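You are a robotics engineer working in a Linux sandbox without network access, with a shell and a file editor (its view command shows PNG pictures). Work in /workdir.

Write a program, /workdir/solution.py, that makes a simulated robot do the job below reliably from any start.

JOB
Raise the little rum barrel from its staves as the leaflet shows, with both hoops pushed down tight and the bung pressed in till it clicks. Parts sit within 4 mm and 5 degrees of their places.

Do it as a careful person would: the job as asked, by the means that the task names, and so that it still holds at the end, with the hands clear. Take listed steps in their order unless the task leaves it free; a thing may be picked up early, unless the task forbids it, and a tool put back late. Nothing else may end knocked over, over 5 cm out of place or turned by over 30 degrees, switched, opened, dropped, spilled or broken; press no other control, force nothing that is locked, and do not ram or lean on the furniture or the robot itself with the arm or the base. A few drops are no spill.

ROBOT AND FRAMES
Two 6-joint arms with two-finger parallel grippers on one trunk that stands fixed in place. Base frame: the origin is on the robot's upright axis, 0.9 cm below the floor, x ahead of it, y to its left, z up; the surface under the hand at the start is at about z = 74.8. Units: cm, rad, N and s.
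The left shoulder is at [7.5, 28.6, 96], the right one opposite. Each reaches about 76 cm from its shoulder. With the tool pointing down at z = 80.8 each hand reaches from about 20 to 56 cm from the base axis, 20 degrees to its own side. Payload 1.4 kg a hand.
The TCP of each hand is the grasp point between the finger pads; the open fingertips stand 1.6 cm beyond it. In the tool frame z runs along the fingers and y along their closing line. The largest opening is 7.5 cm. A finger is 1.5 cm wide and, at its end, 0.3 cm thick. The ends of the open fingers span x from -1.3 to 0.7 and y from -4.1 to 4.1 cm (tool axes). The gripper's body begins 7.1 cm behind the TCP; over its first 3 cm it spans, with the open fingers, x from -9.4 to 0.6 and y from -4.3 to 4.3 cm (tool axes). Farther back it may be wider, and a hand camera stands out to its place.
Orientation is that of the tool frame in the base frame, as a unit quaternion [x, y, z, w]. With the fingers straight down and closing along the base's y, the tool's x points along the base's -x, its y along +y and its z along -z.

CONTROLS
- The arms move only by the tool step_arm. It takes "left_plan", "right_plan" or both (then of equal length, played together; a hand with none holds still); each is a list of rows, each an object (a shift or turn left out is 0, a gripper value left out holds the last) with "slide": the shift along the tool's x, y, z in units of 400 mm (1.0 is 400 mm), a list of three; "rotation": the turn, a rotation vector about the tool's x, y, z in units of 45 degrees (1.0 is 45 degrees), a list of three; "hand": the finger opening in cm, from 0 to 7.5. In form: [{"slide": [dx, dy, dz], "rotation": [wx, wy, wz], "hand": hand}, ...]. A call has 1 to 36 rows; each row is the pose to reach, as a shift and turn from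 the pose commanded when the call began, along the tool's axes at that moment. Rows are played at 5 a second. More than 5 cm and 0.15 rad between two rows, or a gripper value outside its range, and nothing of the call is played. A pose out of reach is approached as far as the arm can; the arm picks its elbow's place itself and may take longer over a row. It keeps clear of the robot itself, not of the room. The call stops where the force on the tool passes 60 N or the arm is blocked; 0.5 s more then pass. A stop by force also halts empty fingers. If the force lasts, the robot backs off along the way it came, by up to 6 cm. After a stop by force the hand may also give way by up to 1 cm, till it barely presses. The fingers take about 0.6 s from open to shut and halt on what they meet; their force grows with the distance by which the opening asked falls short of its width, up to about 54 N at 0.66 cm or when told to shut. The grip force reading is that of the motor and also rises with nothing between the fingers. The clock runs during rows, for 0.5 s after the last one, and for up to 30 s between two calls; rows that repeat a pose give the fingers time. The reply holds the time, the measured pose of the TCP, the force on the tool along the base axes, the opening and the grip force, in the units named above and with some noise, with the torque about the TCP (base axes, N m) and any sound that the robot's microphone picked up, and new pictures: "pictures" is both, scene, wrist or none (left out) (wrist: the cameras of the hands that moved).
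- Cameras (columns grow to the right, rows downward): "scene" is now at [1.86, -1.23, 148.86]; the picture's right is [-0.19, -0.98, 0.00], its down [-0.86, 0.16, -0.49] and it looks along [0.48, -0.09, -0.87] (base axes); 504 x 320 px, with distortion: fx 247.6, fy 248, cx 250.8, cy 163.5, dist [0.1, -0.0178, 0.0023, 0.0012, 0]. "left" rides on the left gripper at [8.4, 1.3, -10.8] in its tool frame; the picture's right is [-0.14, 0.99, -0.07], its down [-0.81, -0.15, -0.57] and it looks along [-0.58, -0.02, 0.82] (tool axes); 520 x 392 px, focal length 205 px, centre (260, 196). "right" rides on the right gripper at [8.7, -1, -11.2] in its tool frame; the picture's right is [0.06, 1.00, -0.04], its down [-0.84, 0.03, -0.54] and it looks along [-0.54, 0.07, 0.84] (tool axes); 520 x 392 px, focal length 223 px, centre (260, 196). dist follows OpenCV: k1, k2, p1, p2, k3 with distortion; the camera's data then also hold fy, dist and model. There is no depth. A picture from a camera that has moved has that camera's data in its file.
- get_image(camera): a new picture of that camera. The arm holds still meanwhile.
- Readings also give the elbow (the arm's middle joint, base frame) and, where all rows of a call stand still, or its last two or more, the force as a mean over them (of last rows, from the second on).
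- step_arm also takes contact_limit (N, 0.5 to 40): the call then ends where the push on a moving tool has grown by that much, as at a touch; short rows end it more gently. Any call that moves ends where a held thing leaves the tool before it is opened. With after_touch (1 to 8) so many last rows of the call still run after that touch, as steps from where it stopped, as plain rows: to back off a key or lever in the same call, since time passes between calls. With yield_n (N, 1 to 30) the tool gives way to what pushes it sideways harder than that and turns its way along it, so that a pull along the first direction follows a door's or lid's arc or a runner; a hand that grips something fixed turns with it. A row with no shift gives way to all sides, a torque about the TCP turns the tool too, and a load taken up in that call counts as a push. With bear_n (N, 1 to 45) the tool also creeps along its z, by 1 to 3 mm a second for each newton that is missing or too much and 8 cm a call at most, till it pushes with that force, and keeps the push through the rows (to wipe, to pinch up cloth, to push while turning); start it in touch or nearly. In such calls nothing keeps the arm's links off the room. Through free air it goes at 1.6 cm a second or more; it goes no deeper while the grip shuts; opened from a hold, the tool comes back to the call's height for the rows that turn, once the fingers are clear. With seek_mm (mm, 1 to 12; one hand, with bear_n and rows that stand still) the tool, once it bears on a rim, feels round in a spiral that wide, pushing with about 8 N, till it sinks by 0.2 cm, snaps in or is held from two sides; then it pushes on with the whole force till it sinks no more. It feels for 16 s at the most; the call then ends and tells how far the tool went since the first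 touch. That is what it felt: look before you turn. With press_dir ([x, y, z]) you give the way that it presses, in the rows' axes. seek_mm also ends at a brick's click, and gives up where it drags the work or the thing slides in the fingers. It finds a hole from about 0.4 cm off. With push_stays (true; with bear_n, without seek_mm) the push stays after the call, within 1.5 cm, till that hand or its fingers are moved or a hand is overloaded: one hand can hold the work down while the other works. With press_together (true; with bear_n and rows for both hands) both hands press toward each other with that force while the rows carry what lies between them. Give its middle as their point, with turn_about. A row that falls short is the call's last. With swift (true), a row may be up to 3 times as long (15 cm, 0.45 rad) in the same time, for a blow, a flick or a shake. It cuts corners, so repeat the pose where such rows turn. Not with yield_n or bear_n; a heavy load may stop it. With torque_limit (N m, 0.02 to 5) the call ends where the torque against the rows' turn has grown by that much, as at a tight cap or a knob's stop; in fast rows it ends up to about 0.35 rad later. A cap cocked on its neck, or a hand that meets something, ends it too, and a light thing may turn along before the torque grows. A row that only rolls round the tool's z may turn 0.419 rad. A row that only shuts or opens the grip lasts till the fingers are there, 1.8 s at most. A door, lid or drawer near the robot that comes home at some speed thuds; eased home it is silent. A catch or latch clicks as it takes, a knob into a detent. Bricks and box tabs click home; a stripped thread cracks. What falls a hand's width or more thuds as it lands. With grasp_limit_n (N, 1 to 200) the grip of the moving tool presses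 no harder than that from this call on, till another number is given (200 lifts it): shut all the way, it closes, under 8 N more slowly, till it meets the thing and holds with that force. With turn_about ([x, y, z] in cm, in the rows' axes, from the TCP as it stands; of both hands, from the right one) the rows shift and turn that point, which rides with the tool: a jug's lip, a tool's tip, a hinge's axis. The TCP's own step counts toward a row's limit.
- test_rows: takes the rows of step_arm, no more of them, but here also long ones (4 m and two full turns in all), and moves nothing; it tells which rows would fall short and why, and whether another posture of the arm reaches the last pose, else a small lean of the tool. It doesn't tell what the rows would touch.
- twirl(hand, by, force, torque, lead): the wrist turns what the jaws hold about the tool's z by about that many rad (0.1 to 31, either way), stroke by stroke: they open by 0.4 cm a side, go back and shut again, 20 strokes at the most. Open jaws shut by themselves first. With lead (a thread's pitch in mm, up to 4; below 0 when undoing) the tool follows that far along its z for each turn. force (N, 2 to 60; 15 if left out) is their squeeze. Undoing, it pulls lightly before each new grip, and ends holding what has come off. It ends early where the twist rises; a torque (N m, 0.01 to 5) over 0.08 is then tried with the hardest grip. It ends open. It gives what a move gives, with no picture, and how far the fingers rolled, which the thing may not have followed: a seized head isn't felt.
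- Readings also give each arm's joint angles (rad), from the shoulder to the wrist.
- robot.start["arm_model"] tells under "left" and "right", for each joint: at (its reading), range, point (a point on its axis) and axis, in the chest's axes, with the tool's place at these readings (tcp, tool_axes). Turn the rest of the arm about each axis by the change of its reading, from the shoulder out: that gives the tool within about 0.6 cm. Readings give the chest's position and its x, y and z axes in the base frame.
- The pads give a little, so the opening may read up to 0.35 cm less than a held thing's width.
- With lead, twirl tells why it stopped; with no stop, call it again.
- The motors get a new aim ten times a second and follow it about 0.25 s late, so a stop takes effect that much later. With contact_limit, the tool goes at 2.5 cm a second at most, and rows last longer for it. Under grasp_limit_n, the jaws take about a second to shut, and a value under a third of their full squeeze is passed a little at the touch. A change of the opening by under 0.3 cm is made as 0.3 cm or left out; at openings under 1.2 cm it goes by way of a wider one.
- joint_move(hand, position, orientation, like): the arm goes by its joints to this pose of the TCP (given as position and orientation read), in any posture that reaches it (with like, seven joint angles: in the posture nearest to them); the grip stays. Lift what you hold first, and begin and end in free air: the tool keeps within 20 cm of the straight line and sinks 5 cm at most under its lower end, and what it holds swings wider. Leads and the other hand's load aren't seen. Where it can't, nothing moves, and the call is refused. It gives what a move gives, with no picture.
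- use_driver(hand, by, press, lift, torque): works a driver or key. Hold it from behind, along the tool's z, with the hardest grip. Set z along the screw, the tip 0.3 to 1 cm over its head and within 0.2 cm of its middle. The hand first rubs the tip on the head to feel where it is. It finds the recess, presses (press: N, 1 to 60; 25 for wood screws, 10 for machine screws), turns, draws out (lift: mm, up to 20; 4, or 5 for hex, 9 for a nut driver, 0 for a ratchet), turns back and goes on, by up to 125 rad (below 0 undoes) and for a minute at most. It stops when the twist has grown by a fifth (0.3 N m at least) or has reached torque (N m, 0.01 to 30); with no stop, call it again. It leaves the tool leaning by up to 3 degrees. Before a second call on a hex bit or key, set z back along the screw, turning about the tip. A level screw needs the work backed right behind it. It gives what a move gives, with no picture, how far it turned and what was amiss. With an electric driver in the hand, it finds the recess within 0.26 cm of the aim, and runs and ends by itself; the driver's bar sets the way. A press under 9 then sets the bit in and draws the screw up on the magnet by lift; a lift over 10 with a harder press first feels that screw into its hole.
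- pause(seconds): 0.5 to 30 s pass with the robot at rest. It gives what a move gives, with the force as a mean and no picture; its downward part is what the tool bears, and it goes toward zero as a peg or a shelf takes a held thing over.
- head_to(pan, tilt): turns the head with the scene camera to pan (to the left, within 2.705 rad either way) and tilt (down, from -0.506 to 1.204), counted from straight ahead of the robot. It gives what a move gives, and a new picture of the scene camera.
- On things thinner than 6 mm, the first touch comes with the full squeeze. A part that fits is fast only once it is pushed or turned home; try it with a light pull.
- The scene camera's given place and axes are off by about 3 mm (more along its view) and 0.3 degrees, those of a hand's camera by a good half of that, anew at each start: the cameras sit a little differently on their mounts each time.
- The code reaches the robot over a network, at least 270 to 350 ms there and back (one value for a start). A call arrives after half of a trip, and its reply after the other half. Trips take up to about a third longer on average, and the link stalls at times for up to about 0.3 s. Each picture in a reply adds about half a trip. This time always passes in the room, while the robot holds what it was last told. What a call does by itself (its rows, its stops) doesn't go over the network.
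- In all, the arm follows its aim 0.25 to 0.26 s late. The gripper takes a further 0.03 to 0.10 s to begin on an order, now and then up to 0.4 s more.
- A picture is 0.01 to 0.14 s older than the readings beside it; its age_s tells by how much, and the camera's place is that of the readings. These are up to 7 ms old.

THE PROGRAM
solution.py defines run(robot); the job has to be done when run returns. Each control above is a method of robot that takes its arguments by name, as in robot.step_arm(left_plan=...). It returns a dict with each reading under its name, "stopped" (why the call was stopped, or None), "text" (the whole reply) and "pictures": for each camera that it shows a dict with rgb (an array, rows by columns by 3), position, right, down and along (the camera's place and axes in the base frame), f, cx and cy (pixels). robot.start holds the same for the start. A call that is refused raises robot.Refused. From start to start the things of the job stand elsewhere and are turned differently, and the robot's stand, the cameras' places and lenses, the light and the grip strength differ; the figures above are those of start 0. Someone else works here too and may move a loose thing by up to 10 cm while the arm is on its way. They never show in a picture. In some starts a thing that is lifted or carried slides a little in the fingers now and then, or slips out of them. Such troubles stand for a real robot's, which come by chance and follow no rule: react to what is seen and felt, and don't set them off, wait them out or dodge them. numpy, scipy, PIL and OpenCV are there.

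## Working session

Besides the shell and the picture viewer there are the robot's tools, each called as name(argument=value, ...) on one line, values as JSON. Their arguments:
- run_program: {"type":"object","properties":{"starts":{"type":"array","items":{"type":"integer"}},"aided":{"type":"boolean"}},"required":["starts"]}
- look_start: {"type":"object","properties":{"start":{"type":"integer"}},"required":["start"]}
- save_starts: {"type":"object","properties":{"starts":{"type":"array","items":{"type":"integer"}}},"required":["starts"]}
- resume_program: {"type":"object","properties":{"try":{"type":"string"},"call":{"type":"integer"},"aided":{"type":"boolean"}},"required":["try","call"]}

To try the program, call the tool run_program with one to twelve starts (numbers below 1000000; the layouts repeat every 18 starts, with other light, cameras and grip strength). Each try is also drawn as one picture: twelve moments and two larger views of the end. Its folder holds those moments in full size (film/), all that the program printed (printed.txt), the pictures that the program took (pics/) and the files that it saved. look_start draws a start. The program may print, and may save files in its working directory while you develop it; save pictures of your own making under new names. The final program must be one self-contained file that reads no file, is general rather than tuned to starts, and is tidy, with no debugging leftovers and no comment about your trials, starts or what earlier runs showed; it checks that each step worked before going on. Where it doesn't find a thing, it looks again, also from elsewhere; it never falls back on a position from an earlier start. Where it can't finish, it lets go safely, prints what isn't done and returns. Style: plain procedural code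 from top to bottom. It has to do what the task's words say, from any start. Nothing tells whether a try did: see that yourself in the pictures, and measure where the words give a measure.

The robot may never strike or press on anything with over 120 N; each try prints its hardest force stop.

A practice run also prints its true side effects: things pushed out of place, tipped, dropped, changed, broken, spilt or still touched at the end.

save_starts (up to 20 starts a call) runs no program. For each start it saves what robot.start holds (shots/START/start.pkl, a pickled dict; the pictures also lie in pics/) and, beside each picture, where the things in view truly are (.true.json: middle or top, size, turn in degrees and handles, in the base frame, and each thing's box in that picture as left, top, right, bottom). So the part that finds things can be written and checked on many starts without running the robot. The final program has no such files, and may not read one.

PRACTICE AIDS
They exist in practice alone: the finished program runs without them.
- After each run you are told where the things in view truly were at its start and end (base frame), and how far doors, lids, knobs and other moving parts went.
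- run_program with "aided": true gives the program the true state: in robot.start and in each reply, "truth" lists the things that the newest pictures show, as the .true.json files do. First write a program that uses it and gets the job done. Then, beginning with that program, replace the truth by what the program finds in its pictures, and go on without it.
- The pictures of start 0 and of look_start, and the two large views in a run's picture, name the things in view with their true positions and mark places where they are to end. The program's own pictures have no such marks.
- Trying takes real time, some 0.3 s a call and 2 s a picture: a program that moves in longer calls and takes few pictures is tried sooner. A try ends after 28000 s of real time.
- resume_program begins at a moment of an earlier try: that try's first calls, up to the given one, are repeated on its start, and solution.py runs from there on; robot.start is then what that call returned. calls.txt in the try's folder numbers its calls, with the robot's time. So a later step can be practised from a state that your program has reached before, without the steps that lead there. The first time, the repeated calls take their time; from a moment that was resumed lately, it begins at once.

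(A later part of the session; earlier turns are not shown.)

```bash
cd /workdir && sed -n 1,270p src/8_taking.py
```

```text
# ---------------------------------------------------------------- taking things and passing them on

STAND_OFF = 5.0
PASSED_ON = STAVES + tuple(HOOPS)
PARTS = PASSED_ON + ("head", "bung")
SQUARE = np.array(rectangle(-1, 1, -1, 1, 0))
LEADING_POINTS = {kind: SQUARE * [0.5, 1.8, 0] + [-1.1, 0, -STAVE_END] if kind in STAVES else 0.6 * SHAPES[kind]["radius"] * SQUARE
                  for kind in SHAPES}


def grip_family(spots, frames, slants, depths, widths, costs=0.0):
    """Grips that meet a thing at these spots, close along the frames' y and come along their z, slanted about y."""
    spot, flip, slant, depth = grid(np.arange(len(spots)), [0, np.pi], slants, depths)
    T = (shift(*np.transpose(spots)) @ frames)[spot] @ spin(EZ, flip) @ spin(EY, -slant) @ shift(0.3 * depth, 0, depth - FINGERTIP)
    return {"T": T, "held": T, "slide": 0 * depth, "width": np.broadcast_to(widths, len(spots))[spot], "span": np.max(widths) + 0 * depth,
            "cost": np.broadcast_to(costs, len(spots))[spot] + 0.8 * (slant - 0.2) ** 2 + 0.4 / depth ** 2}


def scoop_family(rims, tilts, width, span):
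    """Grips that slide one finger under a raised rim, which tilts up as they shut. The rims' y points down, their z inward."""
    rim, flip, slant, tilt, drop = grid(np.arange(len(rims)), [0, np.pi], [-0.1, 0.25, 0.6], tilts, [0.45, 0.6, 0.8, 1.0])
    fingers = spin(EZ, flip) @ spin(EY, -slant) @ shift(0, 0, -FINGERTIP)
    return {"T": rims[rim] @ shift(0, drop, -0.3) @ spin(EX, -tilt) @ shift(0, -span / 2 - 0.4) @ fingers,
            "held": rims[rim] @ shift(0, -width / 2, np.minimum(drop / np.sin(tilt), 2.0)) @ fingers,
            "slide": np.minimum(0.6 + drop / np.tan(tilt), 2.3), "width": width + 0 * drop, "span": span + 0 * drop,
            "cost": 1 + 2 * (slant - 0.1) ** 2 + 2 * (np.sin(tilt) / drop) ** 2 + 0.3 / drop ** 2}


def stave_grips(size):
    """By the edges, or by the faces from a side or from an end."""
    def radii(z):
        return [np.interp(z, STAVE_SECTIONS[:, 0], column) for column in STAVE_SECTIONS.T[1:]]

    z, roll, way = grid([-5.0, -4.0, -3.0, -1.5, 0, 1.5, 4.0, 5.0], [-0.2, 0, 0.2], [1, -1])
    outside = radii(z)[1]
    families = [grip_family(size * np.c_[outside * np.cos(EIGHTH / 2) - STAVE_RADIUS, 0 * z, z],
                            spin(EZ, roll) @ spin(EY, way * np.pi / 2), [-0.6, -0.3, 0, 0.25, 0.5, 0.75, 1.0], [0.42, 0.55, 0.7, 0.9, 1.4],
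                            2 * size * outside * np.sin(EIGHTH / 2), 0.01 * (z + 2) ** 2 + 2.5 * abs(roll))]
    z, roll, way = grid([-5.2, -3.5, -1.8, 0, 1.4, 3.7], [-0.2, 0, 0.2], [1, -1])
    inside, outside = radii(z)
    families.append(grip_family(size * np.c_[(inside + outside) / 2 - STAVE_RADIUS, 0 * z, z],
                                spin(EY, -0.04 * z) @ spin(EZ, roll) @ spin(EX, way * np.pi / 2) @ spin(EZ, np.pi / 2),
                                [-0.4, -0.1, 0.2, 0.5, 0.8], [0.8, 1.4], size * (outside - inside), 0.01 * (z + 2) ** 2 + 3 * abs(roll)))
    for z, lean, way, depth in ((-6.3, 0.17, 0, 1.1), (6.27, -0.21, np.pi, 1.0)):
        inside, outside = radii(z)
        families.append(grip_family(size * np.array([[(inside + outside) / 2 - STAVE_RADIUS, 0, z]]),
                                    spin(EY, lean) @ spin(EX, way) @ spin(EZ, np.pi / 2), np.arange(-0.2, 0.9, 0.12), [depth],
                                    size * (outside - inside)))
        rim = shift(-0.5 * size, 0, np.sign(z) * size * STAVE_END) @ spin(EY, lean) @ spin(EX, way) @ spin(EZ, -np.pi / 2)
        families.append(scoop_family(rim[None], [0.2, 0.35, 0.5], size * 1.4, 6.6))
    z, way = grid([-6.5, -5.5, -4.5, -3, 4, 5, 6], [1, -1])
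    rims = shift(*size * np.array([radii(z)[1] * np.cos(EIGHTH / 2) - STAVE_RADIUS, way * radii(z)[1] * np.sin(EIGHTH / 2), z]))
    families.append(scoop_family(rims @ spin(EX, way * np.pi / 2) @ spin(EZ, -np.pi / 2), [0.4, 0.55, 0.7, 0.85], size * 1.3, 5.2))
    z, way = grid([-2, 0, 2], [1, -1])
    rims = shift(*size * np.array([radii(z)[0] - STAVE_RADIUS, 2.35 * way, z]))
    families.append(scoop_family(rims @ spin(EX, way * np.pi / 2) @ spin(EZ, np.pi / 2), [0.35, 0.5], size * 1.3, 5.2))
    return joined(families)


def round_grips(size, kind):
    """The head by its collar, the bung by its cap, a hoop or the foot's band by its wall."""
    around = spin(EZ, np.arange(24) * np.pi / 12)
    if kind in ("head", "bung"):
        height, width = (1.7, 3.12) if kind == "head" else (2.2, 2.52)
        number, roll = grid(np.arange(24), [-0.2, 0, 0.2] if kind == "head" else [-0.9, -0.8, -0.7, -0.5, 0, 0.5, 0.7, 0.8, 0.9])
        return grip_family(size * height * around[number, :3, 2], around[number] @ spin(EX, np.pi + roll), [-0.55, -0.28, 0, 0.28, 0.55],
                           [0.65], size * (width * np.cos(roll) + 1.3 * np.sin(abs(roll))), 6 * abs(roll))
    lower, upper, height = HOOPS.get(kind, (5.28, 6.29, BAND_HEIGHT))
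    return grip_family(size * apply(around, [[0, upper - 0.08, height]])[:, 0],
                       around @ spin(EX, np.pi + np.arctan2(lower - upper, height)), [-0.55, -0.28, 0, 0.28, 0.5, 0.75],
                       [0.55 * min(height, 3) * size], 0.3)


def grips_for(w, kind):
    """Poses of the tool on a thing, with its width there and what speaks against each. The firm ones serve in mid-air."""
    kind = kind.replace("tap", "oak")
    if kind not in w["grips"]:
        grips = w["grips"][kind] = stave_grips(w["size"]) if kind in STAVES else round_grips(w["size"], kind)
        grips["firm"] = (grips["cost"] < grips["cost"].min() + 0.15) | by_upper_end(grips) & (grips["slide"] == 0)
    return w["grips"][kind]


def by_upper_end(grips):
    return (grips["held"][:, 2, 3] > 5.3) & (grips["held"][:, 2, 2] < -0.5) & (grips["width"] < 3)


def reach_costs(w, hand, least, poses, *more):
    """How awkward these tool poses are for this arm, each together with the further ones, and its postures in them."""
    q, room = postures(w, hand, poses)
    for other in more:
        near, other_room = postures(w, hand, other)
        room = np.where(abs(near - q).max(-1) < 0.7, np.minimum(room, other_room), 0)
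    return np.where(room > least, 0.08 / np.maximum(room, 0.03), np.inf), q


def with_air(w, scene, q, costs, least, count=400):
    """Adds to the lowest of these costs for a lack of air around the postures; the others are given up."""
    best = np.argsort(costs)[:count]
    best, result = best[np.isfinite(costs[best])], np.full(len(costs), np.inf)
    if len(best):
        air = clearance(w, scene, q[best])
        result[best] = np.where(air > least, costs[best] + 0.1 / (air - least + 0.15).clip(0.1), np.inf)
    return result


def taking_costs(w, hand, thing, grips, onward=0.0, without=(), gaps=(1.8, 0.8)):
    """For each grip: how awkward it is to take the thing so from where it lies and go on, and the opening for it."""
    poses, lowest = thing["T"] @ grips["T"], hull(w, thing)[:, 2].min()
    scene = scene_for(w, hand, None, without, alone=True) | {"floor": lowest if abs(lowest - w["table"]) < 0.7 else w["table"]}
    costs, q = reach_costs(w, hand, 0.02, poses, poses @ shift(0, 0, -STAND_OFF), shift(-1, 0, 3) @ poses,
                           poses @ shift(0, 0, grips["slide"]))
    tips = apply(poses, FINGERTIP * EZ + SQUARE * [0.45, 0.5, 0] + SQUARE * EY * np.where(grips["slide"], grips["span"], grips["width"])[:, None, None] / 2)
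    costs += grips["cost"] + onward + np.where(tips[..., 2].min(1) > scene["floor"], 0, np.inf)
    best, openings = np.full(len(costs), np.inf), np.zeros(len(costs))
    for span in np.unique(grips["span"]):
        for gap, extra in zip(gaps, (np.where(grips["slide"], np.inf, 0), 0.7)):
            scene["opening"] = min(span + gap, 7.5)
            tried = with_air(w, scene, q, np.where(grips["span"] == span, costs + extra, np.inf), 0.08, 500)
            for back in (1.5, STAND_OFF):
                tried = with_air(w, scene, joints_for(hand, poses @ shift(0, 0, -back)), tried, 0.15, 100)
            openings, best = np.where(tried < best, scene["opening"], openings), np.minimum(tried, best)
    return best, openings


def upright(thing, places):
    return thing["kind"] in STAVES and places[..., 2, 2].min() > 0.9


def hovering(thing, places):
    """Where a thing is held before it is set down at these places."""
    return places @ shift(1.5, 0, 4.5) if upright(thing, places) else shift(0, 0, 3.5) @ places


def placing_costs(w, hand, thing, grips, places, least_room, least_air):
    """For each grip and each of these poses of the thing: how awkward it is to set it down there from above."""
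    costs = np.full((len(grips["held"]), len(places)), np.inf)
    usable = by_upper_end(grips) if upright(thing, places) else grips["cost"] < grips["cost"].min() + 1.2
    for family in (usable & (grips["width"] > 4), usable & (grips["width"] <= 4)):
        if family.any():
            poses, above = ((T @ grips["held"][family, None]).reshape(-1, 4, 4) for T in (places, hovering(thing, places)))
            reach, q = reach_costs(w, hand, least_room, poses, above, poses @ shift(0, 0, -3.5))
            scene = scene_for(w, hand, grips["width"][family].max() + 0.6, [thing], alone=True) | {"load": np.zeros((0, 3))}
            reach += np.repeat(grips["cost"][family], len(places))
            costs[family] = with_air(w, scene, q, reach, least_air).reshape(-1, len(places))
    return costs


def steer(w, hand, thing, place, eyes, within, tries=4):
    """Brings the tool, or what it holds, to a pose in the thing's frame, as seen by these hands. Gives the last miss."""
    arm = w["arms"][hand]
    for _ in range(tries):
        glide(w, hand, thing["T"] @ place @ (inverse(arm["grip"]) if arm["held"] else pose()))
        check_hold(w, hand)
        look(w, *eyes)
        now = arm["held"]["T"] if arm["held"] else tool(w, hand)
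        marks = w["size"] * LEADING_POINTS[arm["held"]["kind"]] if arm["held"] else FINGERTIP * np.array([EZ])
        miss = norm(apply(now, marks) - apply(thing["T"] @ place, marks)).max()
        say("  steer", hand, "miss", miss, apply(inverse(thing["T"] @ place) @ now, marks).mean(0) - marks.mean(0), np.degrees(difference(inverse(thing["T"] @ place) @ now, pose())[:3]))  # DEV
        if miss < within:
            break
    return miss


def confirm(w, thing):
    """Gives up the belief about a thing that the last look didn't bear out."""
    if thing["shown"] > 25 and thing["support"] < 0.45:
        if not holder(w, thing):
            lose(thing)
        raise RuntimeError("the %s is not where it was thought to be" % thing["kind"])


def close_on(w, hand, thing, grips, number):
    """Shuts the fingers on a thing, and checks its width between them."""
    arm = w["arms"][hand]
    before = arm["opening"]
    set_fingers(w, hand, 0)
    if not -0.55 < arm["opening"] - grips["width"][number] < 0.4:
        set_fingers(w, hand, before)
        glide(w, hand, tool(w, hand) @ shift(0, 0, -STAND_OFF))
        raise RuntimeError("the %s hand missed its grip on the %s" % (hand, thing["kind"]))
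    giver = holder(w, thing)
    if giver:
        w["arms"][giver]["held"] = None
    arm.update(held=thing, width=grips["width"][number])
    if grips["slide"][number]:
        put(w, thing, tool(w, hand) @ inverse(grips["held"][number]), [0.15] * 3 + [0.6] * 3)
    else:
        off_centre = (inverse(tool(w, hand)) @ thing["T"] @ grips["T"][number])[1, 3]
        put(w, thing, shift(*-off_centre * tool(w, hand)[:3, 1]) @ thing["T"], [0.06] * 3 + [0.3] * 3)


def approach(w, hand, thing, grip, opening):
    """Brings the tool to a pose on a thing that lies on the table."""
    park(w, OTHER[hand])
    travel(w, hand, joints_for(hand, thing["T"] @ grip @ shift(0, 0, -STAND_OFF)), opening)
    forget(w, thing["terms"], [0.03] * 3 + [0.2] * 3, 1.0)
    look(w, hand, reaches=(12, 7, 4, 2))
    confirm(w, thing)
    steer(w, hand, thing, grip @ shift(0, 0, -2), [hand], 0.3, 2)
    confirm(w, thing)
    steer(w, hand, thing, grip, [hand], 0.15, 2)


def take(w, hand, thing, grips, number, opening):
    """Takes a thing from where it lies, and lifts it clear."""
    approach(w, hand, thing, grips["T"][number], opening)
    if grips["slide"][number]:
        start = thing["T"] @ grips["T"][number]
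        glide(w, hand, shift(*grips["slide"][number] * unit(start[:3, 2] * [1, 1, 0])) @ start, step=0.4)
    close_on(w, hand, thing, grips, number)
    lift(w, hand, 6)
    inspect(w, thing, hand)


def inspect(w, thing, *eyes):
    """Finds how a held thing sits in the hand, also where it has slid or turned in the fingers."""
    views = [picture(w, hand) for hand in eyes]
    others = [other for other in known(w, thing, the(w, "leaflet")) if any(in_sight(view, other, 42) for view in views)]
    fingers, scatter, guesses = tool(w, holder(w, thing)), np.array([0.12, 0.2, 0.06, 0.5, 0.1, 0.5]), []
    while len(guesses) < 40 and max([share for share, _ in guesses], default=0) < 0.85 - 0.005 * len(guesses):
        moved = nudged(pose(), w["dice"].normal(0, scatter) * min(len(guesses) / 10, 1.5))
        guess = {"kind": thing["kind"], "T": fingers @ moved @ inverse(fingers) @ thing["T"]}
        guesses.append((settle(w, views, guess, others, (14, 8, 4, 2), ANY_WAY / 2), guess["T"]))
    share, T = max(guesses, key=lambda guess: guess[0])
    say("  inspect", len(guesses), guesses[0][0], share, difference(inverse(fingers) @ T @ inverse(thing["T"]) @ fingers, pose()))  # DEV
    put(w, thing, T if share > 0.5 else thing["T"], [0.04] * 3 + [0.3] * 3)
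    fit_world(w, views, (6, 4, 2), PLAY / 4, 42)
    dev_look(w, views)  # DEV
    return views


def lift(w, hand, height):
    """Raises the tool, and draws it in where the arm is too short for that."""
    start = tool(w, hand)
    inward = unit((arm_root(hand) - start[:3, 3]) * [1, 1, 0])
    poses = shift(*np.transpose(height * (EZ + np.arange(0, 1, 0.1)[:, None] * inward))) @ start
    glide(w, hand, poses[np.minimum(postures(w, hand, poses)[1], 0.02).argmax()])
    check_hold(w, hand)


def park(w, hand):
    if norm(joints(w, hand) - PARKED) > 0.3:
        travel(w, hand, PARKED)


def crowding(many, one):
    """For each of many grips on a thing: how much that gripper and one in the other grip are in each other's way."""
    balls = np.r_[PALM_BALLS, [(0, 0, 0.6, 1), (-0.8, 0, -1.4, 1.7), (-2, 0, -4.4, 2.8)]]
    gaps = (cdist(apply(many, balls[:, :3]).reshape(-1, 3), apply(one, balls[:, :3])) - balls[:, 3]).min(1)
    gaps = (gaps.reshape(len(many), -1) - balls[:, 3]).min(1)
    return np.where(gaps > 1, 2 / gaps.clip(1, 4), np.inf)


def meeting_poses(w, count):
    return pose(Rotation.random(count, random_state=w["dice"]).as_matrix(),
                w["dice"].uniform([26, -20, w["table"] + 10], [48, 20, w["table"] + 34], (count, 3)))


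def passing_costs(w, grips, held):
    """For each giving hand, each firm grip of the other, and each of these tool poses of its own: how awkward that is."""
    firm, marks = grips["T"][grips["firm"]], [[0, 0, 0], [-4, 0, -16], [9, 0, -12]]
    if "chances" not in grips:
        poses = meeting_poses(w, 5000)
        left, right = (np.float32([postures(w, hand, poses @ T)[1] > 0.15 for T in firm]) for hand in HANDS)
        grips["chances"] = {"left": right @ left.T, "right": left @ right.T}
    like = cdist(apply(held, marks).reshape(-1, 9), apply(firm, marks).reshape(-1, 9)).argmin(1)
    costs = np.array([crowding(held, T) for T in firm]) + grips["cost"][grips["firm"], None] + 0.7
    return {hand: costs + 5 / (grips["chances"][hand][:, like] + 0.5) for hand in HANDS}
```

```bash
cd /workdir && sed -n 270,520p src/8_taking.py; cat dev/hooks.py dev/r1.py dev/lk.py build.sh dev/s.sh
```

```text
    return {hand: costs + 5 / (grips["chances"][hand][:, like] + 0.5) for hand in HANDS}


def onward_costs(w, thing, grips, places):
    """For each hand and grip: how awkward it is to get the thing to one of the places, from hand to hand if need be."""
    placing = onward = {hand: placing_costs(w, hand, thing, grips, places, 0.14, 0.0).min(1) for hand in HANDS}
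    if thing["kind"] in PASSED_ON:
        passing = grips["passing"] = grips.get("passing") or passing_costs(w, grips, grips["held"])
        for _ in range(3):
            onward = {hand: np.minimum(placing[hand], (passing[hand] + onward[OTHER[hand]][grips["firm"], None]).min(0)) for hand in HANDS}
    say("placing", [placing[hand].min() for hand in HANDS])  # DEV
    return onward


def plan_meeting(w, giver, grips, onward, variety):
    """The giver's posture for passing on what it holds, and the grip in which the other hand takes it."""
    arm, taker = w["arms"][giver], OTHER[giver]
    own, back, poses = inverse(arm["grip"]), shift(0, 0, -STAND_OFF), meeting_poses(w, 40000)
    costs = np.where(grips["firm"], onward, np.inf)
    costs[grips["firm"]] += passing_costs(w, grips, own[None])[giver][:, 0]
    chosen = np.argsort(costs + w["dice"].uniform(0, variety, len(costs)))[:15]
    giving, _ = reach_costs(w, giver, 0.1, poses @ own, poses @ own @ back)
    giving += 0.03 * (poses[:, 2, 3] - w["table"]) + 0.1 * (12 - inside_table(w, poses[:, :3, 3])).clip(0)
    giving += 0.1 * (18 - norm(poses[:, :2, 3] - the(w, "foot")["T"][:2, 3])).clip(0)
    poses, giving = poses[np.isfinite(giving)], giving[np.isfinite(giving)]
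    tools = poses @ grips["T"][chosen, None]
    total = reach_costs(w, taker, 0.1, tools, tools @ back)[0] + giving + costs[chosen, None]
    scenes = scene_for(w, giver, alone=True), scene_for(w, taker, 7.5, alone=True)
    for k, n in zip(*np.unravel_index(np.argsort(total, None)[:min(np.isfinite(total).sum(), 600)], total.shape)):
        giver_q = joints_for(giver, poses[n] @ own @ np.array([pose(), back]))
        taker_q = joints_for(taker, tools[k, n] @ np.array([pose(), back]))
        (a, radii), (b, _) = arm_balls(giver, giver_q, arm["width"] + 2), arm_balls(taker, taker_q, grips["width"][chosen[k]] + 2)
        gaps = norm(a[:, None, :, None] - b[None, :, None]) - radii - radii[:, None]
        if (gaps.min() > 0.8 and min(gaps[..., -10:].min(), gaps[..., -10:, :].min()) > 3
                and min(clearance(w, scene, q).min() for scene, q in zip(scenes, (giver_q, taker_q))) > 2.5):
            return giver_q[0], chosen[k]
    return None


def pass_on(w, giver, posture, grips, number):
    """Passes what one hand holds to the other."""
    taker, thing, grip = OTHER[giver], w["arms"][giver]["held"], grips["T"][number]
    park(w, taker)
    travel(w, giver, posture)
    inspect(w, thing, giver)
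    travel(w, taker, joints_for(taker, thing["T"] @ grip @ shift(0, 0, -STAND_OFF)), min(grips["width"][number] + 2.2, 7.5))
    inspect(w, thing, *HANDS)
    confirm(w, thing)
    steer(w, taker, thing, grip @ shift(0, 0, -3), HANDS, 0.4, 2)
    steer(w, taker, thing, grip, HANDS, 0.15, 3)
    close_on(w, taker, thing, grips, number)
    set_fingers(w, giver, w["arms"][giver]["width"] + 2)
    glide(w, giver, tool(w, giver) @ shift(0, 0, -STAND_OFF))
    check_hold(w, taker)
    inspect(w, thing, *HANDS)
    confirm(w, thing)


def present_grip(w, hand):
    arm = w["arms"][hand]
    return {"held": inverse(arm["grip"])[None], "width": np.array([arm["width"]]), "cost": np.zeros(1)}


def burden(w, thing):
    """The things that lie on this one."""
    own = skin(w, thing)
    plan, found = cKDTree(own[:, :2]), []
    for other in known(w, thing, the(w, "leaflet")):
        points = skin(w, other)
        gap, below = plan.query(points[:, :2], distance_upper_bound=0.25)
        rise = points[gap < 1, 2] - own[below[gap < 1], 2]
        if len(rise) > 10 and rise.mean() > 0.5 and not other["kind"].endswith("block"):
            found.append(other)
    return found


def pick_up(w, things, grips, onward):
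    """Takes the handiest of these like things, those near the foot first. Tells whether any could be taken."""
    options = []
    for thing in things:
        for hand in HANDS if not burden(w, thing) else ():
            costs, openings = taking_costs(w, hand, thing, grips, onward[hand])
            costs += 0.2 * min(norm(thing["T"][:2, 3] - the(w, "foot")["T"][:2, 3] - [5, 0]), 25)
            options.append((costs.min(), hand, thing, grips, costs.argmin(), openings[costs.argmin()]))
    cost, *choice = min(options, key=lambda option: option[0], default=[np.inf])
    if np.isfinite(cost):
        say("take", choice[1]["kind"], choice[1]["T"][:3, 3], choice[0], "costs", np.array([o[0] for o in options]).round(1), "grip", grips["T"][choice[3]][:3, 3], grips["T"][choice[3]][:3, 2], choice[4])  # DEV
        take(w, *choice)
    return np.isfinite(cost)


def fetch(w, things, places):
    """Gets the handiest of these like things into a hand that can set it at one of the places. Gives hand and place."""
    grips = grips_for(w, things[0]["kind"])
    onward = onward_costs(w, things[0], grips, places)
    if not any(holder(w, thing) for thing in things) and not pick_up(w, things, grips, onward):
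        any(free_up(w, thing, the(w, "foot")["T"][:2, 3]) for thing in things)
        raise RuntimeError("no hand could take the %s as it lay" % things[0]["kind"])
    thing = next(thing for thing in things if holder(w, thing))
    for _ in range(5):
        hand = holder(w, thing)
        snap(w, "held")  # DEV
        costs = placing_costs(w, hand, thing, present_grip(w, hand), places, 0.05, -0.35)[0]
        if np.isfinite(costs.min()):
            return hand, costs.argmin()
        meeting = thing["kind"] in PASSED_ON and (plan_meeting(w, hand, grips, onward[OTHER[hand]], 0.5)
                                                  or plan_meeting(w, hand, grips, onward[OTHER[hand]], 6))
        if not meeting:
            break
        say("pass", hand, meeting[0], grips["T"][meeting[1]][:3, 3], grips["T"][meeting[1]][:3, 2])  # DEV
        pass_on(w, hand, meeting[0], grips, meeting[1])
    raise RuntimeError("no hand can bring the %s to its place" % thing["kind"])


def let_go(w, hand, gap=0.6):
    arm = w["arms"][hand]
    thing, arm["held"] = arm["held"], None
    set_fingers(w, hand, max(arm["width"], arm["opening"]) + gap)
    put(w, thing, thing["T"], [0.04] * 3 + [0.3] * 3)
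    glide(w, hand, tool(w, hand) @ shift(0, 0, -3.5))


# ---------------------------------------------------------------- making room on the table

def plan_of(w, things):
    """The things' outlines as seen from above."""
    return cKDTree(np.concatenate([hull(w, thing)[::2, :2] for thing in things] + [np.zeros((1, 2))]))


def free_places(w, thing, site):
    """Poses in which a thing can lie on the bare table, clear of the others and of the barrel's site."""
    x, y, yaw, side = w["dice"].uniform([24, -48, 0, 0], [56, 48, 2 * np.pi, 1], (3000, 4)).T
    places = shift(x, y) @ spin(EZ, yaw)
    if thing["kind"] in STAVES:
        places = places @ spin(EY, np.where((side > 0.5) | (thing["kind"] == "tap stave"), -np.pi / 2, np.pi / 2))
    points = apply(places, carrying(w, {}, thing, pose())["load"])
    places[:, 2, 3] += w["table"] - (w["size"] * SHAPES[thing["kind"]]["quads"] @ places[:, 2, :3].T).min((0, 1))
    air = np.minimum(plan_of(w, known(w, thing)).query(points[..., :2], distance_upper_bound=9)[0], inside_table(w, points) - 2)
    air = np.minimum(air, norm(points[..., :2] - site) - 11).min(1)
    return places[np.argsort(0.02 * norm(places[:, :2, 3] - [35, 0]) - air.clip(max=3.5))[:min((air > 0.8).sum(), 50)]]


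def set_down(w, thing, places):
    """Takes a thing to one of these poses on the table."""
    if not len(places):
        raise RuntimeError("no room on the table for the %s" % thing["kind"])
    hand, number = fetch(w, [thing], places)
    say("set down", thing["kind"], places[number][:3, 3])  # DEV
    park(w, OTHER[hand])
    travel(w, hand, joints_for(hand, hovering(thing, places[number]) @ inverse(w["arms"][hand]["grip"])))
    look(w, hand)
    for height in (1.2, -0.1):
        steer(w, hand, {"T": shift(0, 0, height)}, places[number], [hand], 0.4, 2)
    let_go(w, hand, 1.2)
    look(w, hand, reaches=(12, 7, 4, 2))
    park(w, hand)
    confirm(w, thing)


def ease_of_taking(w, thing, without=()):
    return min(taking_costs(w, hand, thing, grips_for(w, thing["kind"]), 0, without)[0].min() for hand in HANDS)


def shoves(w, thing):
    """Ways to push a thing along the table: a frame at its outline with x along the push, the stroke, and its pose then."""
    is_stave, axis = thing["kind"] in STAVES, thing["T"][:3, 2]
    for number in range(0, 8, 1 + is_stave):
        frame = shift(*thing["T"][:2, 3], w["table"]) @ spin(EZ, np.arctan2(axis[1], axis[0]) + number * EIGHTH)
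        points = apply(inverse(frame), hull(w, thing))
        for aside, stroke in [(0, 4), (0, 8)] + [(-5.5, 4.5), (5.5, 4.5)] * (is_stave and number % 4 == 2):
            across = points[abs(points[:, 1] - aside) < 1.2, 0]
            move = spin(EZ, -np.arctan(stroke / aside)) if aside else shift(stroke)
            if len(across):
                yield (frame @ shift(across.max() - 0.5 if thing["kind"] in HOOPS else across.min(), aside), stroke,
                       frame @ move @ inverse(frame) @ thing["T"])


def plan_shove(w, thing):
    """The push with shut fingers that makes a thing easiest to take: its cost, the hand, its first and last pose."""
    back, yaw, pitch = grid([0.7, 1.2, 1.8], [-0.5, 0, 0.5], [-0.5, 0, 0.3, 0.55, 0.75, 0.9])
    hooks = grip_family(np.outer(-back, EX), spin(EZ, yaw) @ spin(EY, pitch) @ END_FOR_END @ spin(EZ, np.pi / 2),
                        [-0.3, 0, 0.3, 0.6], [1.0], 0.0, abs(yaw) + 2 * pitch ** 2)
    tips = apply(hooks["T"], FINGERTIP * EZ + SQUARE * [0.6, 0.25, 0])
    hooks["T"][:, :3, 3] += np.c_[-np.repeat(back, len(tips) // len(back)), 0 * tips[:, 0, 0], 0.3 + np.ptp(tips[..., 2], axis=1) / 2] - tips.mean(1)
    lying = [other for other in loose(w, *PARTS) if other is not thing and not upright(other, other["T"])]
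    firm, light = (cKDTree(np.concatenate([hull(w, other) for other in group] + [np.zeros((1, 3))])) for group in (known(w, thing, *lying), lying))
    best, points = (np.inf,), w["size"] * SHAPES[thing["kind"]]["edge"][::3]
    for frame, stroke, result in shoves(w, thing):
        swept = apply(tool_line(thing["T"], result, 1.5)[1:], points)
        cost = sum(weight * np.isfinite(tree.query(swept, distance_upper_bound=0.4)[0]).any(1).mean() for weight, tree in ((12, firm), (4, light)))
        if inside_table(w, result[:3, 3]) < 6 or cost > 8:
            continue
        far = min(norm(result[:2, 3] - arm_root(hand)[:2]) for hand in HANDS)
        cost += min(ease_of_taking(w, thing | {"T": result}, [thing]), 8) + 0.2 * abs(far - 40)
        tools = hooks | {"T": inverse(thing["T"]) @ frame @ hooks["T"]}
        ends = frame @ shift(stroke + 0.5) @ hooks["T"]
        for hand in HANDS if cost < best[0] else ():
            reach, q = reach_costs(w, hand, 0.02, ends, shift(0, 0, 3) @ ends)
            costs = taking_costs(w, hand, thing, tools, cost + with_air(w, scene_for(w, hand, 0, [thing], True), q, reach, 0.1), gaps=[0])[0]
            if costs.min() < best[0]:
                best = costs.min(), hand, tools["T"][costs.argmin()], inverse(thing["T"]) @ ends[costs.argmin()], result
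    return best


def shove(w, thing):
    """Pushes a thing to where it can be taken. Tells whether there was a way to."""
    cost, *plan = plan_shove(w, thing)
    if plan:
        hand, first, last, result = plan
        say("shove", thing["kind"], thing["T"][:3, 3], "to", result[:3, 3], hand, cost)  # DEV
        approach(w, hand, thing, first, 0)
        glide(w, hand, thing["T"] @ last, step=0.4)
        thing["T"] = result
        lift(w, hand, 5)
        park(w, hand)
        lose(thing)
        look_around(w)
    return bool(plan)


def neighbours(w, thing):
    """The loose parts close to a thing, the nearest first."""
    plan = plan_of(w, [thing])
    gaps = [(plan.query(hull(w, other)[::3, :2])[0].min() - 0.3 * (hull(w, other)[:, 2].max() - w["table"]), other)
            for other in loose(w, *PARTS) if other is not thing]
    return [other for gap, other in sorted(gaps, key=lambda pair: pair[0]) if gap < 3]


def free_up(w, thing, site, depth=2):
    """Does one thing toward getting at a part: lays aside what is in its way, or pushes it. Tells whether it could."""
    above, near = burden(w, thing), neighbours(w, thing)
    crowded = above or np.isfinite(ease_of_taking(w, thing, near))
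    if not crowded and shove(w, thing):
        return True
    for other in above or near:
        if not burden(w, other) and np.isfinite(ease_of_taking(w, other)):
            set_down(w, other, free_places(w, other, site))
            return True
    return bool(crowded and shove(w, thing)) or depth > 0 and any(free_up(w, other, site, depth - 1) for other in near)


# ---- development hooks
import pickle, time, sys, traceback, glob
DEV = dict(n=0, t0=time.time(), log=None, truth=[], clock=0)
np.set_printoptions(precision=2, suppress=True, linewidth=200)
def say(*a):
    if DEV['log'] is None: DEV['log'] = open('log.txt', 'w', buffering=1) if DEV.get('live') else sys.stdout
    print(DEV['n'], *[('%.2f' % x if isinstance(x, (float, np.floating)) else np.array(x) if isinstance(x, list) and x and isinstance(x[0], (float, np.floating)) else x) for x in a], file=DEV['log'])
class Counting:
    def __init__(self, robot): self._r = robot
    def __getattr__(self, k):
        v = getattr(self._r, k)
        if k in ('start', 'Refused'): return v
        def call(**kw):
            DEV['n'] += 1
            r = v(**kw)
            DEV['clock'] = r.get('clock', DEV['clock'])
            if r.get('pictures') and r.get('truth'): DEV['truth'] = r['truth']
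            return r
        return call
def dev_reply(w, hand, reply):
    arm = w['arms'][hand]
    extra = [l for l in reply['text'].split('\n') if l.strip() and not l.startswith(('left_', 'right_', 'left joints', 'right joints', 'chest', 'head', 'clock'))]
    extra = [l for l in extra if 'played' not in l or reply['stopped']]
    err = 1000 * (arm['read'] - arm['aim']) if 'aim' in arm else np.zeros(6)
    say('     .', hand[0], tool(w, hand)[:3, 3], 'op', arm['opening'], 'F', np.round(reply[hand + '_wrist_force']).astype(int), 'e', np.round(err).astype(int), *extra)
def dev_overlay(w, view, sc=2):
    things = [t for t in known(w) if t['kind'] != 'leaflet' and in_sight(view, t, 60)]
    im = cv2.resize(view['rgb'][..., ::-1], None, fx=sc, fy=sc, interpolation=cv2.INTER_CUBIC); F = faces_in_view(w, view, things)
    for t in things:
        m = edge_matches(w, view, F, t, 2)
        if m:
            ok = (m['quality'] * (abs(m['offset']) < 1)).max(1) > .15
            for p, o in zip(m['spots'], ok): cv2.circle(im, tuple(np.round(((p + .5) * sc - .5) * 4).astype(int)), 4, (0, 255, 0) if o else (255, 0, 255), -1, cv2.LINE_8, 2)
    return im
def dev_look(w, views):
    if DEV.get('live'):
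        os.makedirs('looks', exist_ok=True)
        pickle.dump(dict(size=w['size'], table=w['table'], things=w['things'], arms=w['arms'], truth=DEV['truth'], doubt=w['doubt'].astype(np.float32),
                         views=[{k: v[k] for k in ('hand', 'f', 'centre', 'T', 'read', 'way', 'terms', 'call')} for v in views]), open('looks/%d.pkl' % DEV['n'], 'wb'))
    eye = views[0]['T'][:3, 3]
    near = sorted([t for t in known(w) if t.get('shown', 0) > 20], key=lambda t: norm(t['T'][:3, 3] - eye) - 99 * bool(holder(w, t)) - 10 * (t['kind'] == 'foot'))[:5]
    say('    look', ''.join(v['hand'][0] for v in views), ' '.join('%s%s %d/%d' % ('*' * bool(holder(w, t)), t['kind'][:4], 100 * t['support'], t['shown']) for t in near))
def snap(w, tag):
    say('SNAP', tag, 'real %d s, clock %d, cpu %d, size %.3f' % (time.time() - DEV['t0'], DEV['clock'], time.process_time(), w['size']))
    if DEV.get('live'): pickle.dump({k: v for k, v in w.items() if k not in ('robot', 'grips')}, open('snap%d.pkl' % DEV['n'], 'wb'))
def dev_world(robot, resume=None):
    DEV['live'] = True
    robot = Counting(robot)
    if resume:
        w = pickle.load(open(glob.glob('/workdir/runs/%s*/snap%d.pkl' % resume)[0], 'rb')); w['robot'] = robot; DEV['n'] = resume[1]
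    else: w = new_world(robot)
    w['dbg'] = []; w['grips'] = {}
    return w
RESUME = ('022',711)
def run(robot):
    w = dev_world(robot, RESUME)
    try:
        if not RESUME:
            get_bearings(w)
            y = [t['yaw'] for t in robot.start['truth'] + DEV['truth'] if t['name'] == 'barrel foot'][0] - 90; F = the(w, 'foot')['T']
            the(w, 'foot')['T'] = F @ spin(EZ, EIGHTH * round((np.radians(y) - np.arctan2(F[1, 0], F[0, 0])) / EIGHTH))
            snap(w, 'found')
        for k in range(8):
            if not any(t['seat'] == k for t in w['things']):
                if not attempt(w, 3, raise_stave, STAVES[k == 0], k): return
                snap(w, 'stave %d' % k)
    except Exception:
        say(traceback.format_exc())
# lk.py run cols scale call[l|r][:x0,y0,x1,y1] ...
exec(open('/workdir/dev/ld.py').read())
def load_look(D,n):
    d=pickle.load(open(f'{D}/looks/{n}.pkl','rb')); w=dict(d,dice=np.random.default_rng(0),dbg=[]); w['doubt']=w['doubt'].astype(float); V=[]
    for v in d['views']:
        calls=[int(l.split()[0]) for l in open(D+'/calls.txt') if 'get_image' in l]; F=sorted(glob.glob(D+'/pics/*.png'),key=lambda f:int(f.split('/')[-1].split('_')[0]))
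        rgb=cv2.imread(F[calls.index(v['call'])-len(calls)])[...,::-1]
        V.append(new_view(w,v['hand'],dict(rgb=rgb,f=v['f'],cx=v['centre'][0]+.5,cy=v['centre'][1]+.5))|v)
    return w,V
def rundir(s): 
    a=s.split('_'); return sorted(glob.glob('/workdir/runs/%03d_*%s'%(int(a[0]),'start'+a[1] if len(a)>1 else '')))[0]
if __name__=='__main__':
    D=rundir(sys.argv[1]); ims=[]; sc=float(sys.argv[3])
    for a in sys.argv[4:]:
        a,_,crop=a.partition(':'); n=int(a.rstrip('lr-')); w,V=load_look(D,n)
        for v in V:
            if a.rstrip('-')[-1] in 'lr' and v['hand'][0]!=a.rstrip('-')[-1]: continue
            im=dev_overlay(w,v,sc) if a[-1]!='-' else cv2.resize(v['rgb'][...,::-1],None,fx=sc,fy=sc,interpolation=cv2.INTER_CUBIC)
            if crop: c=[int(sc*int(x)) for x in crop.split(',')]; im=im[c[1]:c[3],c[0]:c[2]].copy()
            cv2.putText(im,str(n)+v['hand'][0],(3,14),0,.5,(0,255,255)); ims.append(im)
    sheet(ims,int(sys.argv[2]))
#!/bin/sh
# build.sh [final] [extra dev file]
cd /workdir
if [ "$1" = final ]; then cat src/*.py | grep -v '# DEV' > solution.py
else cat src/*.py dev/hooks.py $1 > solution.py; fi
python3 -m py_compile solution.py
# s.sh run [pattern]: short story of a run
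for d in /workdir/runs/$1*; do echo "== $d"; grep -E "${2:-seated|take|pass|TROU|stock|shove|set down|Error|inspect [0-9][0-9]}" $d/log.txt | cut -c1-${3:-150}; done
```

```bash
cd /workdir && sed -i "s/pickle.dump(dict(size=w\['size'\], table=w\['table'\], things/pickle.dump(dict(size=w['size'], table=w['table'], inside=w['inside'].astype(np.float16), things/" dev/hooks.py && sed -i "s/w\['doubt'\]=w\['doubt'\].astype(float); V=\[\]/w['doubt']=w['doubt'].astype(float); V=[]; w['inside']=d['inside'].astype(np.float32) if 'inside' in d else pickle.load(open(glob.glob(D+'\/snap*')[0],'rb'))['inside']/" dev/lk.py && tail -4 runs/023*/calls.txt && tail -25 runs/023*/log.txt | cut -c1-170; cat dev/ld.py; ls runs/023*/film runs/023*/looks
```

```text
817 1273.0 s get_image
818 1273.5 s get_image
819 1282.0 s step_arm
820 1283.0 s step_arm
797      . r [38.4  2.7 92.9] op 1.47 F [-3 -3  0] e [ 2  1 -2  5  0 -1]
799     look lr *oak  77/94 stav 99/158 foot 94/240 oak  66/98 tap  68/118
799   steer right miss 0.11 [-0.04  0.09 -0.04] [0.05 0.06 0.1 ]
800      . r [38.44  2.68 92.89] op 1.47 F [-3 -3  0] e [1 0 1 2 5 4]
802     look lr *oak  77/94 stav 99/158 foot 94/240 oak  68/98 tap  69/119
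802   steer right miss 0.12 [-0.04  0.1  -0.05] [ 0.06 -0.01 -0.22]
803      . r [38.39  2.7  92.87] op 1.47 F [-1 -1  0] e [ 0 -1  3  0 -1 -1]
805     look lr *oak  78/94 stav 99/158 foot 94/239 oak  71/98 tap  66/119
805   steer right miss 0.12 [-0.04  0.1  -0.05] [ 0.03  0.   -0.06]
806      . r [38.56  2.57 91.81] op 1.47 F [1 1 1] e [ 2  3 -1  0  6 -3]
808     look lr *oak  79/92 stav 99/159 foot 93/241 oak  69/90 tap  64/118
808   steer right miss 0.19 [-0.03  0.08 -0.16] [ 0.2   0.17 -0.22]
809      . r [38.58  2.56 91.82] op 1.47 F [4 3 0] e [-1  2  0  0  0 -5]
811     look lr *oak  83/91 stav 99/159 foot 93/238 oak  65/92 tap  65/119
811   steer right miss 0.21 [-0.04  0.11 -0.16] [0.41 0.08 0.04]
812      . r [38.73  2.34 91.27] op 1.47 F [3 3 4] e [ -2   1 -11  13  -3  -2]
814     look lr *oak  69/90 stav 99/159 foot 93/246 oak  52/81 tap  70/113
814   steer right miss 0.22 [0.09 0.02 0.19] [ 0.13 -0.56 -0.02]
815      . r [38.74  2.34 91.25] op 2.28 F [3 2 1] e [ -1   0 -10  12   1   0]
816      . r [37.54  0.86 94.14] op 2.28 F [2 3 1] e [ 2  0  2 -1  3  3]
818     look lr stav 99/160 foot 92/264 oak  70/109 oak  57/92 tap  69/126
818 seated [ 0.24  0.07  0.7   0.14  0.01 -0.01]
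819      . r [ 32.62 -42.33 108.24] op 2.28 F [-2  2 -2] e [ 11 -41 -24  10  -8   1]
820      . r [ 32.64 -42.99 106.32] op 2.28 F [-2  2  0] e [ 0  5 -3  6  4 -4]
820 SNAP stave 7 real 448 s, clock 1283, cpu 15, size 0.993
import glob,pickle,sys,time,types
for _f in sorted(glob.glob('/workdir/src/*.py'))+['/workdir/dev/hooks.py']: exec(compile(open(_f).read(),_f,'exec'))
np.set_printoptions(precision=2,suppress=True,linewidth=170)
def load(D):
    st,log=pickle.load(open(f'/workdir/runs/{D}/log.pkl','rb'))
    w=new_world(types.SimpleNamespace(start=st)); views=[]; th={}
    for l in log:
        note_readings(w,l['r'])
        if l['r'].get('pictures'):
            views.append(new_view(w,l['h'],l['r']['pictures'][l['h']]))
            for t in l['r']['truth']: th[t['name'],tuple(t['centre'])]=t
    return w,views,list(th.values())
SS=[0,1,2,5,8,9,11,12,13,14,16,17]
def overlay(w,view,things,sc=3,crop=None,reach=2):
    im=cv2.resize(view['rgb'][...,::-1],None,fx=sc,fy=sc,interpolation=cv2.INTER_CUBIC); F=faces_in_view(w,view,things)
    for t in things:
        m=edge_matches(w,view,F,t,reach)
        if m:
            ok=(m['quality']*(abs(m['offset'])<1)).max(1)>.15
            for p,o in zip(m['spots'],ok): cv2.circle(im,tuple(np.round(((p+.5)*sc-.5)*4).astype(int)),4,(0,255,0) if o else (255,0,255),-1,cv2.LINE_8,2)
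    if crop is not None:
        c=pixels(view,apply(inverse(view['T']),crop[0]))*sc; im=cv2.getRectSubPix(im,crop[1],tuple(np.round(c)+.5))
    return im
def sheet(ims,cols,name='/workdir/pics/m.png'):
    h=max(i.shape[0] for i in ims);w_=max(i.shape[1] for i in ims)
    M=np.zeros((h*((len(ims)+cols-1)//cols),w_*cols,3),np.uint8)
    for k,i in enumerate(ims): M[h*(k//cols):h*(k//cols)+i.shape[0],w_*(k%cols):w_*(k%cols)+i.shape[1]]=i
    cv2.imwrite(name,M)
KIND={'barrel foot':'foot','barrel head':'head','barrel bung':'bung'}
def from_truth(w,t):
    k=KIND.get(t['name'],t['name']); c=np.array(t['centre']); y=np.radians(t['yaw']); s=w['size']
    if k=='leaflet': return []
    if k.endswith('stave'):
        return [dict(kind=k,T=shift(*c)@spin(EZ,y+np.pi/2+f)@spin(EY,np.pi/2)@spin(EZ,r)@shift(0.6*s-(1.75*s if k[0]=='t' else 0))) for f in (0,np.pi) for r in ([0] if k[0]=='o' else [np.pi])]
    if k in ('foot','head','bung','wide hoop','small hoop'): c[2]=t['foot_top_z'][0]
    return [dict(kind=k,T=shift(*c)@spin(EZ,y))]
def topview(w,sc=3.2,name=''):
    im=np.full((int(66*sc),int(120*sc),3),40,np.uint8); P=lambda p:np.round(np.stack([(60-p[...,1])*sc,(78-p[...,0])*sc],-1)*4).astype(np.int32)
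    yy,xx=np.mgrid[:im.shape[0],:im.shape[1]]; im[inside_table(w,np.stack([78-yy/sc,60-xx/sc],-1))>0]=(150,120,90)
    col=[(0,0,0),(60,130,200),(20,30,60),(60,60,60),(30,60,110),(150,210,230),(30,30,30),(240,240,240),(0,255,255)]
    Q=[(q[:,2].mean(),q,p) for t in known(w) for q,p in zip(apply(t['T'],w['size']*SHAPES[t['kind']]['quads']),SHAPES[t['kind']]['paint'])]
    for _,q,p in sorted(Q,key=lambda a:a[0]): cv2.fillConvexPoly(im,P(q),col[p],cv2.LINE_AA,2)
    cv2.rectangle(im,P(np.array([30,12])),P(np.array([45,-12])),(0,255,0),1,8,2); cv2.putText(im,name,(3,16),0,.6,(0,255,255)); return im
runs/023_start15/film:
00_817s.png
01_864s.png
02_910s.png
03_910s.png
04_964s.png
05_1017s.png
06_1070s.png
07_1131s.png
08_1193s.png
09_1193s.png
10_1256s.png
11_1283s.png

runs/023_start15/looks:
716.pkl
718.pkl
720.pkl
723.pkl
726.pkl
729.pkl
732.pkl
735.pkl
740.pkl
743.pkl
746.pkl
749.pkl
752.pkl
755.pkl
758.pkl
763.pkl
769.pkl
772.pkl
775.pkl
778.pkl
781.pkl
784.pkl
787.pkl
790.pkl
793.pkl
796.pkl
799.pkl
802.pkl
805.pkl
808.pkl
811.pkl
814.pkl
818.pkl
```

View /workdir/runs/023_start15/film.png

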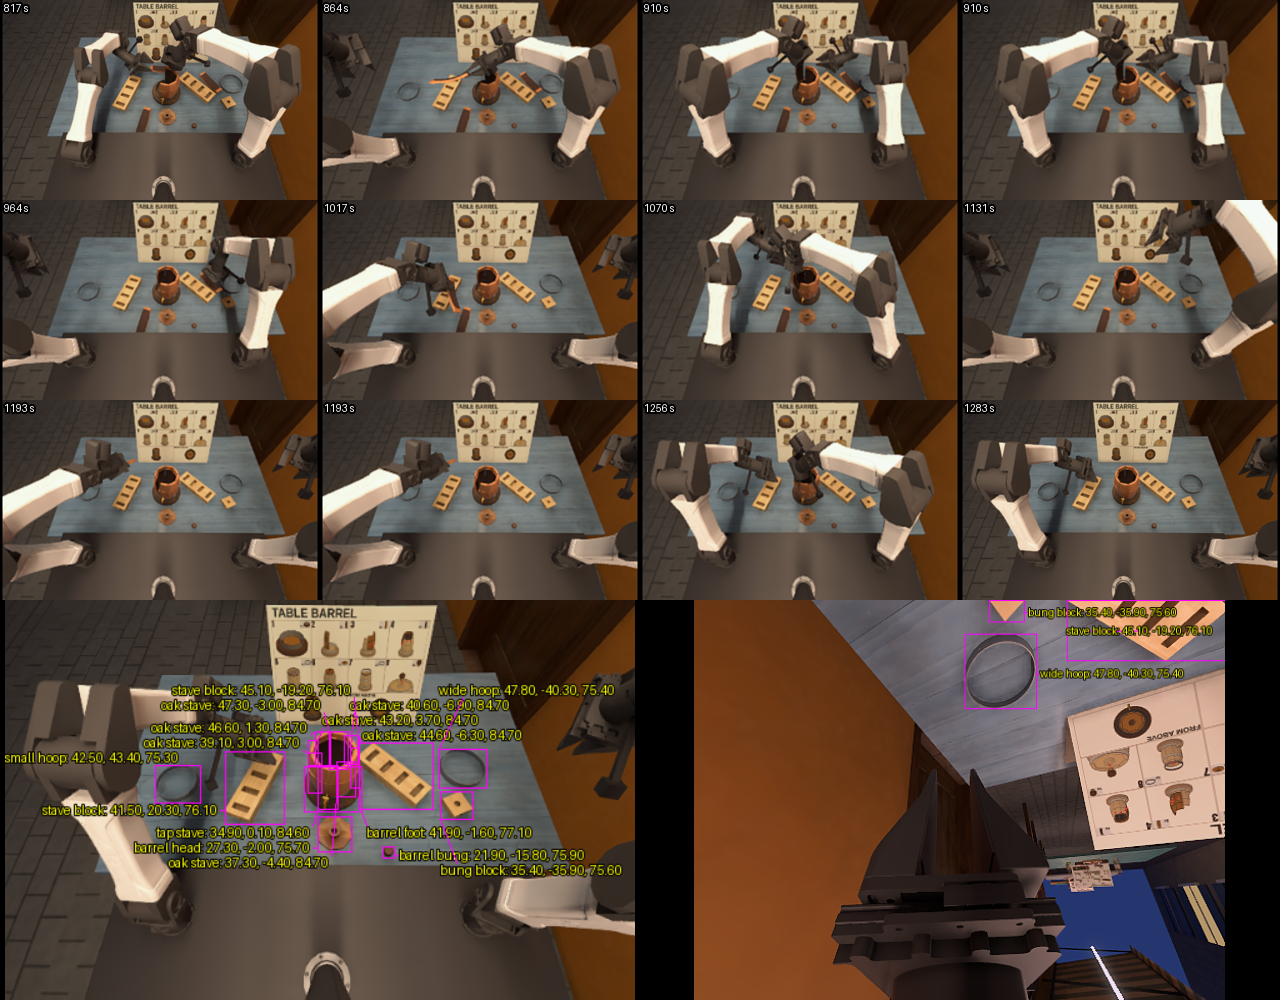

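```bash
cd /workdir && ls -la pics | head -30; python3 dev/lk.py 23 2 1.5 818; cat dev/mock.py dev/m1.py
```

```text
total 5144
drwxr-xr-x 2 agent agent    4096 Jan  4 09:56 .
drwxr-xr-x 9 agent agent    4096 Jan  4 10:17 ..
-rw-r--r-- 1 agent agent 2124049 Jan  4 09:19 all0.png
-rw-r--r-- 1 agent agent 2092152 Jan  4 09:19 all1.png
-rw-r--r-- 1 agent agent  411067 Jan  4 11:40 m.png
-rw-r--r-- 1 agent agent  623523 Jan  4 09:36 m2.png
exec(open('/workdir/dev/ld.py').read())
# kinematic stand-in: the arms go exactly where they are aimed, looks confirm everything
class Mock:
    class Refused(Exception): pass
    def __init__(s,w): s.w=w; s.rows=0; s.calls=0; s.width=0
    def reply(s,h,q,op=None):
        r=dict(stopped=None,text='',pictures={}); s.calls+=1
        for k,a in s.w['arms'].items():
            T=tool_pose(k,q if k==h else a['read']); r[k+'_position']=T[:3,3]; r[k+'_orientation']=Rotation.from_matrix(T[:3,:3]).as_quat()
            r[k+'_opening']=op if k==h and op is not None else a['opening']; r[k+'_wrist_force']=[0,0,0]
        return r
    def step_arm(s,left_plan=None,right_plan=None,**k):
        h='left' if left_plan else 'right'; rows=left_plan or right_plan; s.rows+=len(rows); op=rows[0].get('hand')
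        return s.reply(h,s.w['arms'][h].get('aim',s.w['arms'][h]['read']),s.width if op==0 else op)
    def joint_move(s,hand,position,orientation): return s.reply(hand,joints_for(hand,pose(Rotation.from_quat(orientation).as_matrix(),position)))
def look(w,*hands,**k):
    w['robot'].pics=getattr(w['robot'],'pics',0)+len(hands)
    for t in w['things']: t['shown'],t['support']=100,.9
    return []
_close=close_on
def close_on(w,hand,thing,grips,number):
    w['robot'].width=grips['width'][number]; _close(w,hand,thing,grips,number); w['robot'].width=0
def lose(thing): pass
def look_around(w): pass
def dev_reply(*a): pass
_say=say
def say(*a):
    if not a[0].startswith((' ','SNAP','seated')) and VERB: _say(*a)
VERB=True
def mock_world(s):
    w,V,th=pickle.load(open(f'/tmp/det{s}.pkl','rb')); w['robot']=Mock(w); w['grips']={}
    for h,a in w['arms'].items(): a.update(pull=np.zeros(6),read=PARKED.copy(),command=tool_pose(h,PARKED),adrift=False)
    return w,th
def inspect(w,thing,*eyes): return look(w,*eyes)
sys.excepthook=lambda t,v,tb: print(t.__name__,v,[(f.name,f.lineno) for f in traceback.extract_tb(tb,99)][-4:])
exec(open('/workdir/dev/mock.py').read())
VERB=sys.argv[1]=='v'; _s2=say; OUT=[]
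def say(*a):
    if a[0] in('shove','set down'): OUT.append(a[0][:3]+':'+a[1][:4]+('%d,%d'%tuple(a[2][:2])))
    if a[0]=='pass': OUT.append('p')
    if a[0]=='TROUBLE': OUT.append('[%s %s]'%(a[1],'/'.join(a[3][2:])))
    _s2(*a)
_p=print
def print(*a,**k):
    if a[0]!='Trouble:': _p(*a,**k)
for s in map(int,sys.argv[2:]):
    w,th=mock_world(s); t=time.time(); OUT.clear()
    y=[t['yaw'] for t in th if t['name']=='barrel foot'][0]-90; F=the(w,'foot')['T']
    first=int(round((np.radians(y)-np.arctan2(F[1,0],F[0,0]))/EIGHTH))
    for step in [(place_foot,),(gather_parts,)]+[(raise_stave,STAVES[k==0],(first+k)%8) for k in range(len(loose(w,*STAVES)))]+globals().get('MORE',[]):
        if not attempt(w,4,*step): OUT.append('FAILED'); break
        OUT.append('|')
    print(s,'%.0fs'%(time.time()-t),w['robot'].calls,*OUT,flush=True)
```

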